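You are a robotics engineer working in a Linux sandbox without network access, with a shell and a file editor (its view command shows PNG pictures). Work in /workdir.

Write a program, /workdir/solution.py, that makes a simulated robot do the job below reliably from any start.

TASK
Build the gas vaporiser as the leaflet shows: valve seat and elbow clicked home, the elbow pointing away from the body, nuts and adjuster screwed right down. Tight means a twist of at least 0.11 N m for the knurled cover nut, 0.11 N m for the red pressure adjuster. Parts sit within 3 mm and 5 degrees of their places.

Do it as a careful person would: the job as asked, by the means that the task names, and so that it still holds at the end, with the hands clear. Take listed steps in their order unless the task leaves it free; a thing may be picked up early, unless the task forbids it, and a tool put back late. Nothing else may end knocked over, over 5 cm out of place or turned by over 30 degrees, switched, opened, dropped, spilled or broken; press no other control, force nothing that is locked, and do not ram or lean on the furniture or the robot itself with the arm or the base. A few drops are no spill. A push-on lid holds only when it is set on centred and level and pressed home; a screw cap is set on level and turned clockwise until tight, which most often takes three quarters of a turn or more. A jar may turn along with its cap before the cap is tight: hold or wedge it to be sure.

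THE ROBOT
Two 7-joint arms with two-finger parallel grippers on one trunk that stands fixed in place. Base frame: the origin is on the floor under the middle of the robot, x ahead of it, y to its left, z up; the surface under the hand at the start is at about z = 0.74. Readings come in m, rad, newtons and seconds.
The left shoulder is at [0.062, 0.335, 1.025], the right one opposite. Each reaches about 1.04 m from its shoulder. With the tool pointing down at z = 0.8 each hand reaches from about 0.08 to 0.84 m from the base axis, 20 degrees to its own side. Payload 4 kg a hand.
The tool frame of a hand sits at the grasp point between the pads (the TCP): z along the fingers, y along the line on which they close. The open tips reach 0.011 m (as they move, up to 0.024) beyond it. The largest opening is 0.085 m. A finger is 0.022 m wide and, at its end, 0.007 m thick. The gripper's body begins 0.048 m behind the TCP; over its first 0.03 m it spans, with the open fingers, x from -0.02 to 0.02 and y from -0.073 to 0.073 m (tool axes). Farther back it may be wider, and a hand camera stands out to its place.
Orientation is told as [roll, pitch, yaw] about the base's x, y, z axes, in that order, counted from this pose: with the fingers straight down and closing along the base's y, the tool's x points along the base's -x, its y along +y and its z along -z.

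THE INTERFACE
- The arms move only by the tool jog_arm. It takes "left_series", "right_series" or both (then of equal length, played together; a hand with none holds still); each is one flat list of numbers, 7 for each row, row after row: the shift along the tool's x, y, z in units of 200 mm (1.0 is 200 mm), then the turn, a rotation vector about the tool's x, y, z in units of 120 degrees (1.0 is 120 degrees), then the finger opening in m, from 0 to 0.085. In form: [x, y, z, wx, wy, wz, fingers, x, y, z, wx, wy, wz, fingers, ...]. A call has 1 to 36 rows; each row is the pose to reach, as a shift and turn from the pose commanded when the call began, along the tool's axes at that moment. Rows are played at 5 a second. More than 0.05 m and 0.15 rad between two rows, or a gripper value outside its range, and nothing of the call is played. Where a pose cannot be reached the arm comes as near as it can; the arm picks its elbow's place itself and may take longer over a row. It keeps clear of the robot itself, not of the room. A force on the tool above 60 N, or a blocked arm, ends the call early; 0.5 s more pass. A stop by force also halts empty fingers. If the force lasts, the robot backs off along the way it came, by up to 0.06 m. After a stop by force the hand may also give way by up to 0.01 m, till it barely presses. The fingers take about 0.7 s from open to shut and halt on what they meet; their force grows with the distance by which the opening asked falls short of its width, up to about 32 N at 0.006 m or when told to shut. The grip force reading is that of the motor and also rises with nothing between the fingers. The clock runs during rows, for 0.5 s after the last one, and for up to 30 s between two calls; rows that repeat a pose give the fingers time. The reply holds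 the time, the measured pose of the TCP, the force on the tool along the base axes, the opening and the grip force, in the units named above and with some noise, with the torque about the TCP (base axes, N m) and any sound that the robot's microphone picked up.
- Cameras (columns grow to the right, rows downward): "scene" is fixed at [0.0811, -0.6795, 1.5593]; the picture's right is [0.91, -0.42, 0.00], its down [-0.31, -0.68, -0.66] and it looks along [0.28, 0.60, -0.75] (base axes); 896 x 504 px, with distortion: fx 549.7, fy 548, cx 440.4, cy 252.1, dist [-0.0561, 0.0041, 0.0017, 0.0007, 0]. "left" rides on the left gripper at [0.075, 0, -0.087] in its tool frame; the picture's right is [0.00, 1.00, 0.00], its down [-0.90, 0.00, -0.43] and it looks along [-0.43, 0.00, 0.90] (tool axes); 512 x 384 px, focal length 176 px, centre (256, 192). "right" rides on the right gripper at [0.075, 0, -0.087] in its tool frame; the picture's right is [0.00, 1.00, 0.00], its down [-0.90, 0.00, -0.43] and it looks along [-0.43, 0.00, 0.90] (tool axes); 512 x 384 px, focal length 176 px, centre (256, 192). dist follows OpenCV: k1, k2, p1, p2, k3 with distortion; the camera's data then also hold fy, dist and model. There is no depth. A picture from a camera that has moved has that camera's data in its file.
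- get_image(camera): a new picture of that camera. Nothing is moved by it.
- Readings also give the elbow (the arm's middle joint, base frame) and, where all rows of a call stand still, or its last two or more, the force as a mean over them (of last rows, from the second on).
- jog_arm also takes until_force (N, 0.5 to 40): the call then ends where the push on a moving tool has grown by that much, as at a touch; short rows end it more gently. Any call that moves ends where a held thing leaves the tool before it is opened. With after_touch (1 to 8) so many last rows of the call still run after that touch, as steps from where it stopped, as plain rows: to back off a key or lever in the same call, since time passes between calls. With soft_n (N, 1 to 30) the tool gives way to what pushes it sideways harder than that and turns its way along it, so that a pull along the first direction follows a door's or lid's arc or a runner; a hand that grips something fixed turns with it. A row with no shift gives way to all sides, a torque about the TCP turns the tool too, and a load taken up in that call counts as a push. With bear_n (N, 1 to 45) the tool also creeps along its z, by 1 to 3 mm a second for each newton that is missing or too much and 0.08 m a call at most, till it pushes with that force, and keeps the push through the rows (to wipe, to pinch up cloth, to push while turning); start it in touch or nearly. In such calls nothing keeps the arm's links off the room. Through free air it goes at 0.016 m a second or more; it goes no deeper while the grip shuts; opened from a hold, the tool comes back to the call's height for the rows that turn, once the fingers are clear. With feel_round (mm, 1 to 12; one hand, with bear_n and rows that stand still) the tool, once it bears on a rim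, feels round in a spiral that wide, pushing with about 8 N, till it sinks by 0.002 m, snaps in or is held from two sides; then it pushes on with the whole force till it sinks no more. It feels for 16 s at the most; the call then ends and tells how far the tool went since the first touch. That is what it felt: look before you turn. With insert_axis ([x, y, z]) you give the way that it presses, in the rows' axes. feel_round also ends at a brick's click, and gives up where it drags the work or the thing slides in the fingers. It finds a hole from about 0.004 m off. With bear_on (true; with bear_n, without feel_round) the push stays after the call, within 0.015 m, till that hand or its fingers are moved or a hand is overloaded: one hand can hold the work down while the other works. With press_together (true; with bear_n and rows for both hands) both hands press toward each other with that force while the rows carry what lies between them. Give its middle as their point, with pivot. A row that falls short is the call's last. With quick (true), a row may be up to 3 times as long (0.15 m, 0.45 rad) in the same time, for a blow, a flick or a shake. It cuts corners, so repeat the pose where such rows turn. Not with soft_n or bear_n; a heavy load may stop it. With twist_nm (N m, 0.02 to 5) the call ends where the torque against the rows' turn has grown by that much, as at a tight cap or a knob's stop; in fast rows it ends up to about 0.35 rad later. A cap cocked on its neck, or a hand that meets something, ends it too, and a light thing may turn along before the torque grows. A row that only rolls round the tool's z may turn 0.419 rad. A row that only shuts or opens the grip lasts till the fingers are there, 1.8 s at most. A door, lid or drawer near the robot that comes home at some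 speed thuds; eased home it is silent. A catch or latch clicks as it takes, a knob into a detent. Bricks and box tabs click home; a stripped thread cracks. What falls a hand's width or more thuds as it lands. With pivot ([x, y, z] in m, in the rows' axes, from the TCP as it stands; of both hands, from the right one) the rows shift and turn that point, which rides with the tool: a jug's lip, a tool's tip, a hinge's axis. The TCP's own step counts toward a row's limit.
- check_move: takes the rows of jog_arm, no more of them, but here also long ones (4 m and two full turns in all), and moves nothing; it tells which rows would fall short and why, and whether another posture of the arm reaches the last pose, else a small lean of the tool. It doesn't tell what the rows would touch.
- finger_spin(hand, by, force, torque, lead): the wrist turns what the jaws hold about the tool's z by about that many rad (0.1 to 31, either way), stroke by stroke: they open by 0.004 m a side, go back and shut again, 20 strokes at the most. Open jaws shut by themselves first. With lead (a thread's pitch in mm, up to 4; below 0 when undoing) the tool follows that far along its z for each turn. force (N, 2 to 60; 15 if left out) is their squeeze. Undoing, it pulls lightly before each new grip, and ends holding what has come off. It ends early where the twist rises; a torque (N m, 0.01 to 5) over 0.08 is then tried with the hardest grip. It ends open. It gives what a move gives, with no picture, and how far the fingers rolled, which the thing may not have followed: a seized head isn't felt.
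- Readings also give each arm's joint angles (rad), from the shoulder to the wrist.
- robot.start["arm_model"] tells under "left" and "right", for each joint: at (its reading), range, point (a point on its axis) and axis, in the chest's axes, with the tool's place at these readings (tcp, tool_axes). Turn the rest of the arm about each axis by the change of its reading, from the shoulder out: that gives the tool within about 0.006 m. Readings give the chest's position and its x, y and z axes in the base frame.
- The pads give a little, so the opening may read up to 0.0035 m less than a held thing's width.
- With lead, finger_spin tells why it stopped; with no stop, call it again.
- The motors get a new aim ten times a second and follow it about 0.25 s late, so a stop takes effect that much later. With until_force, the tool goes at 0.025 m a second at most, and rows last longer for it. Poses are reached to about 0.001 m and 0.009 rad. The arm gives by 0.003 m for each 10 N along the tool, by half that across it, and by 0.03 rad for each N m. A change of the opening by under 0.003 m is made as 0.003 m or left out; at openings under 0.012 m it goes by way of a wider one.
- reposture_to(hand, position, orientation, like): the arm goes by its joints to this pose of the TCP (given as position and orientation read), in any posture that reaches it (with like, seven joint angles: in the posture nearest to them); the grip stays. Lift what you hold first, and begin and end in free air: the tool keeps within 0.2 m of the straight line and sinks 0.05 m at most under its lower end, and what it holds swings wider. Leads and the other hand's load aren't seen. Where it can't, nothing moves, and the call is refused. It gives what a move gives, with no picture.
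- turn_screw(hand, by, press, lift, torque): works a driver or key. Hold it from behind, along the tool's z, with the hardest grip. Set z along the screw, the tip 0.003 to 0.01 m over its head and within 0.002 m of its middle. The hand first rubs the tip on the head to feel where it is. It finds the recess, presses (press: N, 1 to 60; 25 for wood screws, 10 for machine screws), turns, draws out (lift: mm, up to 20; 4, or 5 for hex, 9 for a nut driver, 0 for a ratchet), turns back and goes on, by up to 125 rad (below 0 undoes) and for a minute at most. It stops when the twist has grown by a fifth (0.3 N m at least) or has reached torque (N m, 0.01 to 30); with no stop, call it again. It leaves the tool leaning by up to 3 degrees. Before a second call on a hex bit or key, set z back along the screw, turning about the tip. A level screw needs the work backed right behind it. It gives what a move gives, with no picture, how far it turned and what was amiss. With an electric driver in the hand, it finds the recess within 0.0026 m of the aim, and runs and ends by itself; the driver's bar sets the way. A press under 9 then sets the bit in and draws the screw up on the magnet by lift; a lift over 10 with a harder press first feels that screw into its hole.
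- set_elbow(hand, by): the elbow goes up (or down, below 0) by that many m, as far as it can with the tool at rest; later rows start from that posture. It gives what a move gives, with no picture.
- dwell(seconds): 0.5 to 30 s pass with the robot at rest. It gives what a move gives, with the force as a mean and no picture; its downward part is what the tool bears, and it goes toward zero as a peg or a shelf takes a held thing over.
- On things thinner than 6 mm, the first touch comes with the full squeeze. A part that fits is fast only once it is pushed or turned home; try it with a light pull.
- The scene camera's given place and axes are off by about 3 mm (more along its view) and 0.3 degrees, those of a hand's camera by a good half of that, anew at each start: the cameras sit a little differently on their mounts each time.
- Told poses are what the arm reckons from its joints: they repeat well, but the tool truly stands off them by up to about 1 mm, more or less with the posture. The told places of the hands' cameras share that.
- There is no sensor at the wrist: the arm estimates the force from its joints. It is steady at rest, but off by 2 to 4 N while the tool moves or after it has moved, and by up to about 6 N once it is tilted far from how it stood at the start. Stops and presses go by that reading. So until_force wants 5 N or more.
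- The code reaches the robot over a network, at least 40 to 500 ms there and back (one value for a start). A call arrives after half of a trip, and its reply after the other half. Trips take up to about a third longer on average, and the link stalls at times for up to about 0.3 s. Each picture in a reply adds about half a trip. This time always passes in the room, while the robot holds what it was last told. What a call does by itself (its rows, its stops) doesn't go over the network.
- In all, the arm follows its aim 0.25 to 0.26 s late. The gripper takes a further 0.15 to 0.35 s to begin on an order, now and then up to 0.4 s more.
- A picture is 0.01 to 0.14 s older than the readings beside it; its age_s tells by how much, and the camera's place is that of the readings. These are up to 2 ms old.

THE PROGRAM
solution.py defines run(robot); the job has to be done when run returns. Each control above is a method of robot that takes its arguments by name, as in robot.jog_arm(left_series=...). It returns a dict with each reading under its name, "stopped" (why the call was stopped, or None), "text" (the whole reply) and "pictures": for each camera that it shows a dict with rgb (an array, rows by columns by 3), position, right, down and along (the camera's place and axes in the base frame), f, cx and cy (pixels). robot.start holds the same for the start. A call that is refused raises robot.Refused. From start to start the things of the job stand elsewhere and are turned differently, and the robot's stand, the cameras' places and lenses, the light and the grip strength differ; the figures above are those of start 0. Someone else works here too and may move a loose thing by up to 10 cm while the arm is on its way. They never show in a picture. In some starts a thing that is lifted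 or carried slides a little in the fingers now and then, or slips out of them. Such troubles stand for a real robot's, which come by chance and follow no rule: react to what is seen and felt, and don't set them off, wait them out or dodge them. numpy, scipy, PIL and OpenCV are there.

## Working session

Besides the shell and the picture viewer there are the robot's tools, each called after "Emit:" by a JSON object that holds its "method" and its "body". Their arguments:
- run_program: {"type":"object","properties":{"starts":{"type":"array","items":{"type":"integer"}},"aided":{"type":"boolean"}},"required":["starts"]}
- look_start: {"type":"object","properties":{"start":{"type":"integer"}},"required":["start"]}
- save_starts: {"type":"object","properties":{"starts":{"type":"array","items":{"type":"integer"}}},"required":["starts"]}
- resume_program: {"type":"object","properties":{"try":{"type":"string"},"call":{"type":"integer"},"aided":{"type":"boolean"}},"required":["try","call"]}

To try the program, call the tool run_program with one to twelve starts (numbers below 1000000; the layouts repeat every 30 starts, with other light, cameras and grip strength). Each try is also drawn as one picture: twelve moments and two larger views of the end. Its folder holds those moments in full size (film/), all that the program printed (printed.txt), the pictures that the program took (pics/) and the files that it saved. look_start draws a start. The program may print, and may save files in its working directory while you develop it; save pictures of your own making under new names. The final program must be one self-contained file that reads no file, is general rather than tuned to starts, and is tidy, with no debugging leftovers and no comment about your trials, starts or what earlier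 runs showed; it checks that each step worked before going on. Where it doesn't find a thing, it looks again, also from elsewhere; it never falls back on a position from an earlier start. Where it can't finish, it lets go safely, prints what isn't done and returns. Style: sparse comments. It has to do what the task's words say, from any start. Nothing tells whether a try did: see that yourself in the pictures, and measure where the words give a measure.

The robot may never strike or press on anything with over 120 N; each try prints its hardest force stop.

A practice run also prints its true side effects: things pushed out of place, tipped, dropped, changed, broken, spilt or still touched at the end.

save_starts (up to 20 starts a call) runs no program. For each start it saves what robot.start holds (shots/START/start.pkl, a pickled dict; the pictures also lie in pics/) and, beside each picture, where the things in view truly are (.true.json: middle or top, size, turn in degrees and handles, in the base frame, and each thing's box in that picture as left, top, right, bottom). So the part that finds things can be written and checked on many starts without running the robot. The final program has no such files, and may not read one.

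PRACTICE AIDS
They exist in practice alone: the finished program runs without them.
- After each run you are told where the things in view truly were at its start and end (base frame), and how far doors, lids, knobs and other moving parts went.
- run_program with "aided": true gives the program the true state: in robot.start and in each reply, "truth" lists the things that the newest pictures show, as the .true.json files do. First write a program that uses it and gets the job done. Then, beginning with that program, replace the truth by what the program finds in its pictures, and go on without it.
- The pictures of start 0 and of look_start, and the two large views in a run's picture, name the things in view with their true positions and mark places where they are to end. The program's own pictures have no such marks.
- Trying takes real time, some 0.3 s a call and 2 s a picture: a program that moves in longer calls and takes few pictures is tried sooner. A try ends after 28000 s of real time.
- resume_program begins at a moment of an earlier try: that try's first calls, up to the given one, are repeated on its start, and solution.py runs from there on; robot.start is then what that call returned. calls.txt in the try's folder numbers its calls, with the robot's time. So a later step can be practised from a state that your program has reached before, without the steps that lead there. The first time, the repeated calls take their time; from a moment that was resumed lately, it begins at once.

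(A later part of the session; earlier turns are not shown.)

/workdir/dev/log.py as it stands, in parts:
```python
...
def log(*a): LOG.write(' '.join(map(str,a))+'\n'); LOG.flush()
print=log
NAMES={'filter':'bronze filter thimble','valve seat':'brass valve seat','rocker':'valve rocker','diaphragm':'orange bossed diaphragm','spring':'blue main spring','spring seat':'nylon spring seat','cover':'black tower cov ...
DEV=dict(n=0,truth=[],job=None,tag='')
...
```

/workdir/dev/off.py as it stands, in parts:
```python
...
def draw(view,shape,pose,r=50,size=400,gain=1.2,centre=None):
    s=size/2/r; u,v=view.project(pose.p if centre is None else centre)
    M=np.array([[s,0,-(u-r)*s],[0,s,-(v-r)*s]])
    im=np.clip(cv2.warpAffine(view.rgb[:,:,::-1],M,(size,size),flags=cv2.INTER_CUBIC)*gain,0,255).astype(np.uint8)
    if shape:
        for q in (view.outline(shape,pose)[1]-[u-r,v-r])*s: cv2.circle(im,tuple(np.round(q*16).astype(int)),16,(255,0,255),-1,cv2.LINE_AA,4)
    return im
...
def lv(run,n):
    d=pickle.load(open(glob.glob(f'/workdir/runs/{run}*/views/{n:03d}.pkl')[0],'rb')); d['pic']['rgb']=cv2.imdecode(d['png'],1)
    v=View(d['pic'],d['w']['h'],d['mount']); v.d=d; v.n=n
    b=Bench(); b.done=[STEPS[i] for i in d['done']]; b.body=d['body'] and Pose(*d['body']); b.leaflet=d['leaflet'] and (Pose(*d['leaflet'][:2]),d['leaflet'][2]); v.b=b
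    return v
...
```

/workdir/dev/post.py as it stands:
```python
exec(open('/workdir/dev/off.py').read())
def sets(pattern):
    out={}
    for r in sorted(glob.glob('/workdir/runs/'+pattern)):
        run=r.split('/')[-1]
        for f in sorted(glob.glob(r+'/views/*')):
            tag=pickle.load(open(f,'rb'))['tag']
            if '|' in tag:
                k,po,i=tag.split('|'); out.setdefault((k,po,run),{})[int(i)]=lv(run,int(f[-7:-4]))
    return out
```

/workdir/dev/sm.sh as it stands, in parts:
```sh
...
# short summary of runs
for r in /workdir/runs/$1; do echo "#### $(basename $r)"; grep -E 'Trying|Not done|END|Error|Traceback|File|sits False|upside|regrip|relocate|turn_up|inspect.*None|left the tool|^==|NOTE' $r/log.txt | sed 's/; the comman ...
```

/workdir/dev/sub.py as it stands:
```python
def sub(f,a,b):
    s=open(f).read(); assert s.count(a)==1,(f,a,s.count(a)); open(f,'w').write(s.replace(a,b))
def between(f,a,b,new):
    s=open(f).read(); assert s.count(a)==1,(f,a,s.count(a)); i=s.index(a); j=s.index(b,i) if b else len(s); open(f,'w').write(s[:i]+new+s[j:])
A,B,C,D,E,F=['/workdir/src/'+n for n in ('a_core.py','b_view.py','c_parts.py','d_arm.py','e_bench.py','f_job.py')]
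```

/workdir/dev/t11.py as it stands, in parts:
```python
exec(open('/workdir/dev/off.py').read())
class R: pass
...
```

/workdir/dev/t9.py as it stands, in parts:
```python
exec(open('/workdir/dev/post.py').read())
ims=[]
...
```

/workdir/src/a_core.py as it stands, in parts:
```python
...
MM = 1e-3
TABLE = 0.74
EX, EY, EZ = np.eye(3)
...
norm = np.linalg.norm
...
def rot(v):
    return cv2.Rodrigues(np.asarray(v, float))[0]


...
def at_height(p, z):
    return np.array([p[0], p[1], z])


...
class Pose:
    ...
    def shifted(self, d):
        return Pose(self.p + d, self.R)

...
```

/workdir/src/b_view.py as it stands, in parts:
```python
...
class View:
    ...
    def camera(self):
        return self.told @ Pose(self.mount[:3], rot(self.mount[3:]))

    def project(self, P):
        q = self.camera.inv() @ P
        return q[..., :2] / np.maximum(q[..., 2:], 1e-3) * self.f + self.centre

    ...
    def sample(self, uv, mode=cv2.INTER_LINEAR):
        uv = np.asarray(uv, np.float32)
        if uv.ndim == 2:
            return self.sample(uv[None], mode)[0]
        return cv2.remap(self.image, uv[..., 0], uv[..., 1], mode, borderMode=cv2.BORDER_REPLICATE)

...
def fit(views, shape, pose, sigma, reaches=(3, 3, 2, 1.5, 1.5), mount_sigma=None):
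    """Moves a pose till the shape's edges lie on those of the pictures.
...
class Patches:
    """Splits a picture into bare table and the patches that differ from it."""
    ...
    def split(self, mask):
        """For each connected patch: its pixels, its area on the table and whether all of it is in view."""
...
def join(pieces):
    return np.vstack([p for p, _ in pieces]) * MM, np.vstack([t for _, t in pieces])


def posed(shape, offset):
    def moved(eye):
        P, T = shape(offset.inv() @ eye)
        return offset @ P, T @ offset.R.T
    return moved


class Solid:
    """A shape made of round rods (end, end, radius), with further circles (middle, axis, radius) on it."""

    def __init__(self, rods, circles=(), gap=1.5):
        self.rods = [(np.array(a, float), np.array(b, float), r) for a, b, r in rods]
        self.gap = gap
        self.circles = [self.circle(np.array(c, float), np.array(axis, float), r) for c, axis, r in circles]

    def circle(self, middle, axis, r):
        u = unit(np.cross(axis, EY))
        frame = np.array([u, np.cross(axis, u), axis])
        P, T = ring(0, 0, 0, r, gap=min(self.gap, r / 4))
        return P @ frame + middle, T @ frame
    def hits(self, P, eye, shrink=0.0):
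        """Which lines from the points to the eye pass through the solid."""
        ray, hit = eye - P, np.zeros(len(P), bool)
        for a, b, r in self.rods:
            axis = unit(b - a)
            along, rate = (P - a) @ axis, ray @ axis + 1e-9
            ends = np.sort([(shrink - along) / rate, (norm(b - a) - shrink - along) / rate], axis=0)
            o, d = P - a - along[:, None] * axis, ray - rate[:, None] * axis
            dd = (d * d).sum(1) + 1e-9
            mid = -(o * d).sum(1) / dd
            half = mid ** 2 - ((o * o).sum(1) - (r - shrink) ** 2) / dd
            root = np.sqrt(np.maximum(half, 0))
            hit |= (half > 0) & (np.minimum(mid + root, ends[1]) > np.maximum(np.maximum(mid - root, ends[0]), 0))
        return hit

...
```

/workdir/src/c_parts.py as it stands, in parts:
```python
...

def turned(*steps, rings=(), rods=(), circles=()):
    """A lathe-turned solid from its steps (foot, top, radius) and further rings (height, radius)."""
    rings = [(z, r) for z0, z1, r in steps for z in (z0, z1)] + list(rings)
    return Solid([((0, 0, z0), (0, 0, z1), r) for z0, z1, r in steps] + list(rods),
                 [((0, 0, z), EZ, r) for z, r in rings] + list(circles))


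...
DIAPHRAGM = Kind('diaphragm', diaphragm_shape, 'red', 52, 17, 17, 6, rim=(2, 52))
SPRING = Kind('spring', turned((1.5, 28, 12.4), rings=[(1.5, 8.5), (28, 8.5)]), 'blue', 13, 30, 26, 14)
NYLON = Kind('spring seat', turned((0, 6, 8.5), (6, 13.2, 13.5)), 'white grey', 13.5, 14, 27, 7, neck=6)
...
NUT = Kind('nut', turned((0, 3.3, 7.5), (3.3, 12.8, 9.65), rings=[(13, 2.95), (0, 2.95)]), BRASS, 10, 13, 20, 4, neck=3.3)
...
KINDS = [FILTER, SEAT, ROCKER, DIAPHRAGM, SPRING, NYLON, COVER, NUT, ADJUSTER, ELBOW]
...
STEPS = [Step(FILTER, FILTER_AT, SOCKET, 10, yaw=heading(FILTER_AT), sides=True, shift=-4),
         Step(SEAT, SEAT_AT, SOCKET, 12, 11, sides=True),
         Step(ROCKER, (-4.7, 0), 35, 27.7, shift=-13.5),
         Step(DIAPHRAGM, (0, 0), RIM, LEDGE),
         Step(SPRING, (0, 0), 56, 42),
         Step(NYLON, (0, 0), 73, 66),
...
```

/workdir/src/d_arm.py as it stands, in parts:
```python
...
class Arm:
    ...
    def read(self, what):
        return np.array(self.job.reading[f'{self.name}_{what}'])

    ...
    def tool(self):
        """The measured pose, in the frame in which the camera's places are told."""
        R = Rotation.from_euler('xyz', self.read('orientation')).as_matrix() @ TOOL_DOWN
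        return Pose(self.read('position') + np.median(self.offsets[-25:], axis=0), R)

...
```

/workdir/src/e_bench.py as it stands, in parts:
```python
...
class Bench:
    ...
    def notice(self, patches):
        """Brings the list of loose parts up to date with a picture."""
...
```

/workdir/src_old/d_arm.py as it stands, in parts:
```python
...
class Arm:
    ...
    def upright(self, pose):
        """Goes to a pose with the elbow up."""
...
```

View /workdir/v/a.png

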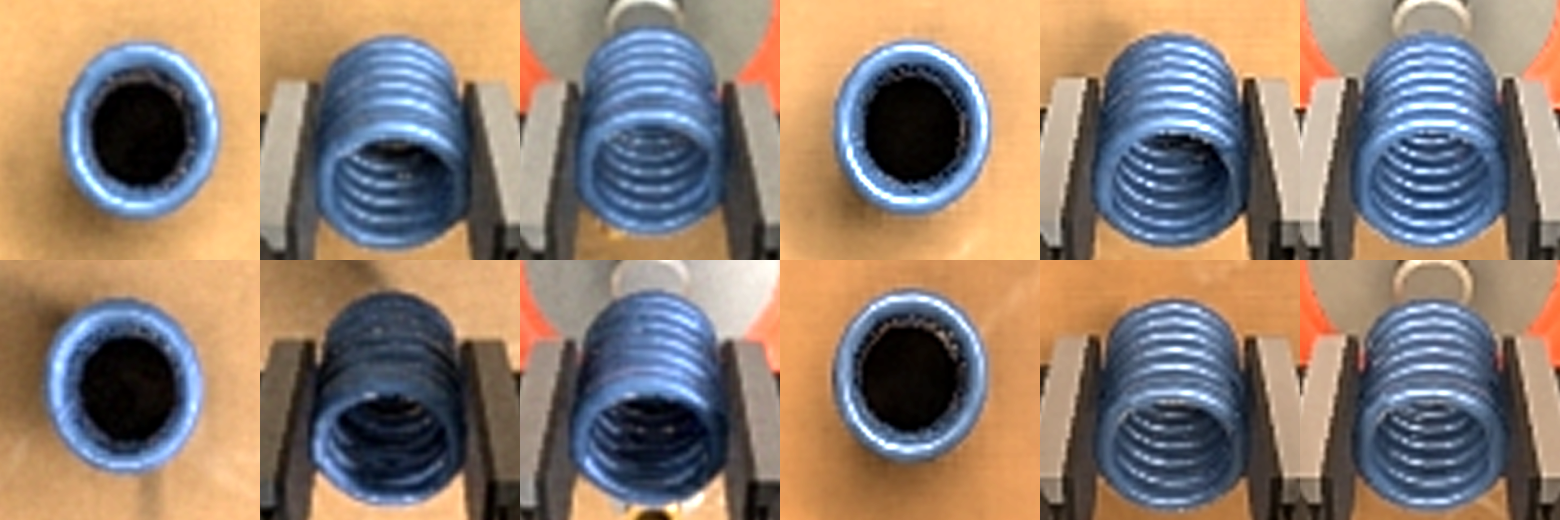

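```bash
cd /workdir && cat > /tmp/p.py <<'EOF'
exec(open('/workdir/dev/sub.py').read())
sub(B,'''    """A shape made of round rods (end, end, radius), with further circles (middle, axis, radius) on it."""

    def __init__(self, rods, circles=(), gap=1.5):
''','''    """A shape made of round rods (end, end, radius), with further circles (middle, axis, radius) on it."""

    def __init__(self, rods, circles=(), bore=0.0, gap=1.5):
''')
sub(B,"        self.gap = gap\n","        self.bore, self.gap = bore, gap\n")
sub(B,'''            hit |= (half > 0) & (np.minimum(mid + root, ends[1]) > np.maximum(np.maximum(mid - root, ends[0]), 0))
''','''            enters, leaves = np.maximum(np.maximum(mid - root, ends[0]), 0), np.minimum(mid + root, ends[1])
            widest = np.maximum(*(norm(o + t[:, None] * d, axis=1) for t in (enters, leaves)))
            hit |= (half > 0) & (leaves > enters) & (widest > self.bore + shrink)
''')
sub(C,"def turned(*steps, rings=(), rods=(), circles=()):","def turned(*steps, rings=(), rods=(), circles=(), bore=0.0):")
sub(C,"for z, r in rings] + list(circles))","for z, r in rings] + list(circles), bore)")
EOF
python /tmp/p.py; cat > /tmp/a.py <<'EOF'
exec(open('/workdir/dev/post.py').read())
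V=[];H=[]
for r in sorted(glob.glob('/workdir/runs/01[57]*')):
    run=r.split('/')[-1]
    for n in re.findall(r'inspect \w+ spring upright.* v(\d+)',open(r+'/log.txt').read())[:2]:
        v=lv(run,int(n)); t=[t for t in v.d['truth'] if 'main spring' in t['name']][0]; V.append((v,Pose(at_height(t['centre'],TABLE))))
        for k in (1,2,3):
            w=lv(run,int(n)+k)
            if w.d['hold']: H.append((w,w.tool@Pose(*w.d['hold'][1:])))
for ro,ri,zt,top in ((12.5,9.4,28.2,0),(12.5,9.4,28.2,1),(12.8,9.4,28.2,0),(12.5,9.1,28.2,0),(12.5,9.7,28.2,0),(12.8,9.7,28.2,1),(12.2,9.4,28.2,0),(12.8,9.4,27.2,0)):
    sh=turned((1.7,zt,ro),rings=[(1.7,ri)]+[(zt,ri)]*top,bore=ri); out=[]
    for S in (V,H):
        R=[fit([v],sh,p,[3e-3,3e-3,0,0,0,0],(2,1.5,1.5)) for v,p in S]
        e=np.array([(v.tool.R.T@(q.p-p.p))[:2] for (q,_),(v,p) in zip(R,S)])*1e3
        out+=[np.round(np.mean([s for _,s in R]),2),e.mean(0).round(2),e.std(0).round(2)]
    print(ro,ri,zt,top,*out)
flip=Pose((0,0,0.013),rot(np.pi*EX))
for cs in (2.95,3.6,4.0,4.4):
  sh=turned((0, 3.3, 7.5), (3.3, 12.8, 9.65), rings=[(13, 2.95), (0, cs)]); out=[]
  for (k,po,run),W in sorted(sets('016*').items()):
    if k!='nut' or po.startswith('lying'): continue
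    v=W[0]; b=v.b; b.dropped=set(KINDS); b.done=[s for s in STEPS if s.kind is not NUT]; b.notice(Patches(v)); t=min(b.things,key=lambda t:norm(t.p[:2]-v.camera.p[:2]))
    out.append(po[0]+' '+' '.join(f"{np.subtract(*[fit([w],posed(sh,o),Pose(t.p),[1e-3,1e-3,0,0,0,0],(2,1.5,1.5))[1] for o in (Pose((0,0,0)),flip)]):.2f}" for w in W.values()))
  print(cs,out)
EOF
python /tmp/a.py
```

```text
12.5 9.4 28.2 0 0.71 [-0.18 -0.49] [0.46 0.52] 0.75 [-0.29  0.15] [0.7  0.21]
12.5 9.4 28.2 1 0.72 [ 0.04 -0.62] [0.35 0.29] 0.74 [-0.25  0.14] [0.59 0.22]
12.8 9.4 28.2 0 0.64 [-0.11 -0.64] [0.39 0.42] 0.71 [-0.47  0.17] [0.66 0.22]
12.5 9.1 28.2 0 0.74 [-0.14 -0.41] [0.44 0.54] 0.76 [-0.3   0.15] [0.71 0.21]
12.5 9.7 28.2 0 0.66 [-0.09 -0.55] [0.39 0.46] 0.75 [-0.26  0.15] [0.64 0.21]
12.8 9.7 28.2 1 0.65 [ 0.1  -0.39] [0.35 0.17] 0.7 [-0.28  0.18] [0.53 0.26]
12.2 9.4 28.2 0 0.74 [-0.12 -0.28] [0.43 0.52] 0.76 [0.02 0.07] [0.62 0.2 ]
12.8 9.4 27.2 0 0.65 [-0.13 -0.6 ] [0.35 0.46] 0.71 [-0.54  0.13] [0.46 0.23]
2.95 ['i 0.04 0.10 -0.01', 'i 0.05 -0.04', 'u 0.19 0.27 0.24', 'u 0.34 0.27', 'u 0.29 0.20', 'u 0.28 0.11 0.17']
3.6 ['i 0.04 0.13 0.02', 'i 0.13 -0.05', 'u 0.23 0.27 0.23', 'u 0.38 0.29', 'u 0.38 0.23', 'u 0.36 0.15 0.19']
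4.0 ['i 0.10 0.13 0.05', 'i 0.19 -0.03', 'u 0.26 0.29 0.24', 'u 0.41 0.28', 'u 0.42 0.26', 'u 0.41 0.18 0.20']
4.4 ['i 0.18 0.14 0.08', 'i 0.21 0.02', 'u 0.28 0.30 0.25', 'u 0.43 0.29', 'u 0.44 0.27', 'u 0.44 0.19 0.21']
```

```bash
cd /workdir && python - <<'EOF'
exec(open('/workdir/dev/sub.py').read())
sub(C,"turned((1.5, 28, 12.4), rings=[(1.5, 8.5), (28, 8.5)])","turned((1.7, 28.2, 12.3), rings=[(1.7, 9.2), (28.2, 9.2)], bore=9.2)")
exec(open('/workdir/dev/off.py').read())
ims=[]
for n in (7,8,9,10):
    v=lv('017_start2',n); b=v.b.body
    # orthographic-like resampling at z=17 in the body frame
    if n==7:
        g=np.mgrid[100:-100:-0.4,-100:100:0.4]; P=b@(np.dstack([g[1],g[0],0*g[0]+20])*MM); im=np.clip(v.sample(v.project(P),cv2.INTER_CUBIC)[...,::-1]*1.3,0,255).astype(np.uint8)
        for k in range(-80,81,20): cv2.putText(im,str(k),(int((k+100)/0.4)-8,495),0,0.35,(255,255,0)); cv2.putText(im,str(k),(0,int((100-k)/0.4)+4),0,0.35,(255,255,0))
        ims.append(im)
    elif n<10: ims.append(draw(v,None,b.shifted(0.025*EZ),r=105,size=500,gain=1.4))
for n,r in ((25,45),(26,55),(28,55)):
    v=lv('017_start2',n); t=[t for t in v.d['truth'] if 'rocker' in t['name']][0]; ims.append(draw(v,None,Pose(t['centre']),r=r,size=500,gain=1.3)[70:430])
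cv2.imwrite('/workdir/v/a.png',np.vstack([np.hstack(ims[:3]),np.hstack(ims[3:])]))
EOF
```

```text
(no output)
```

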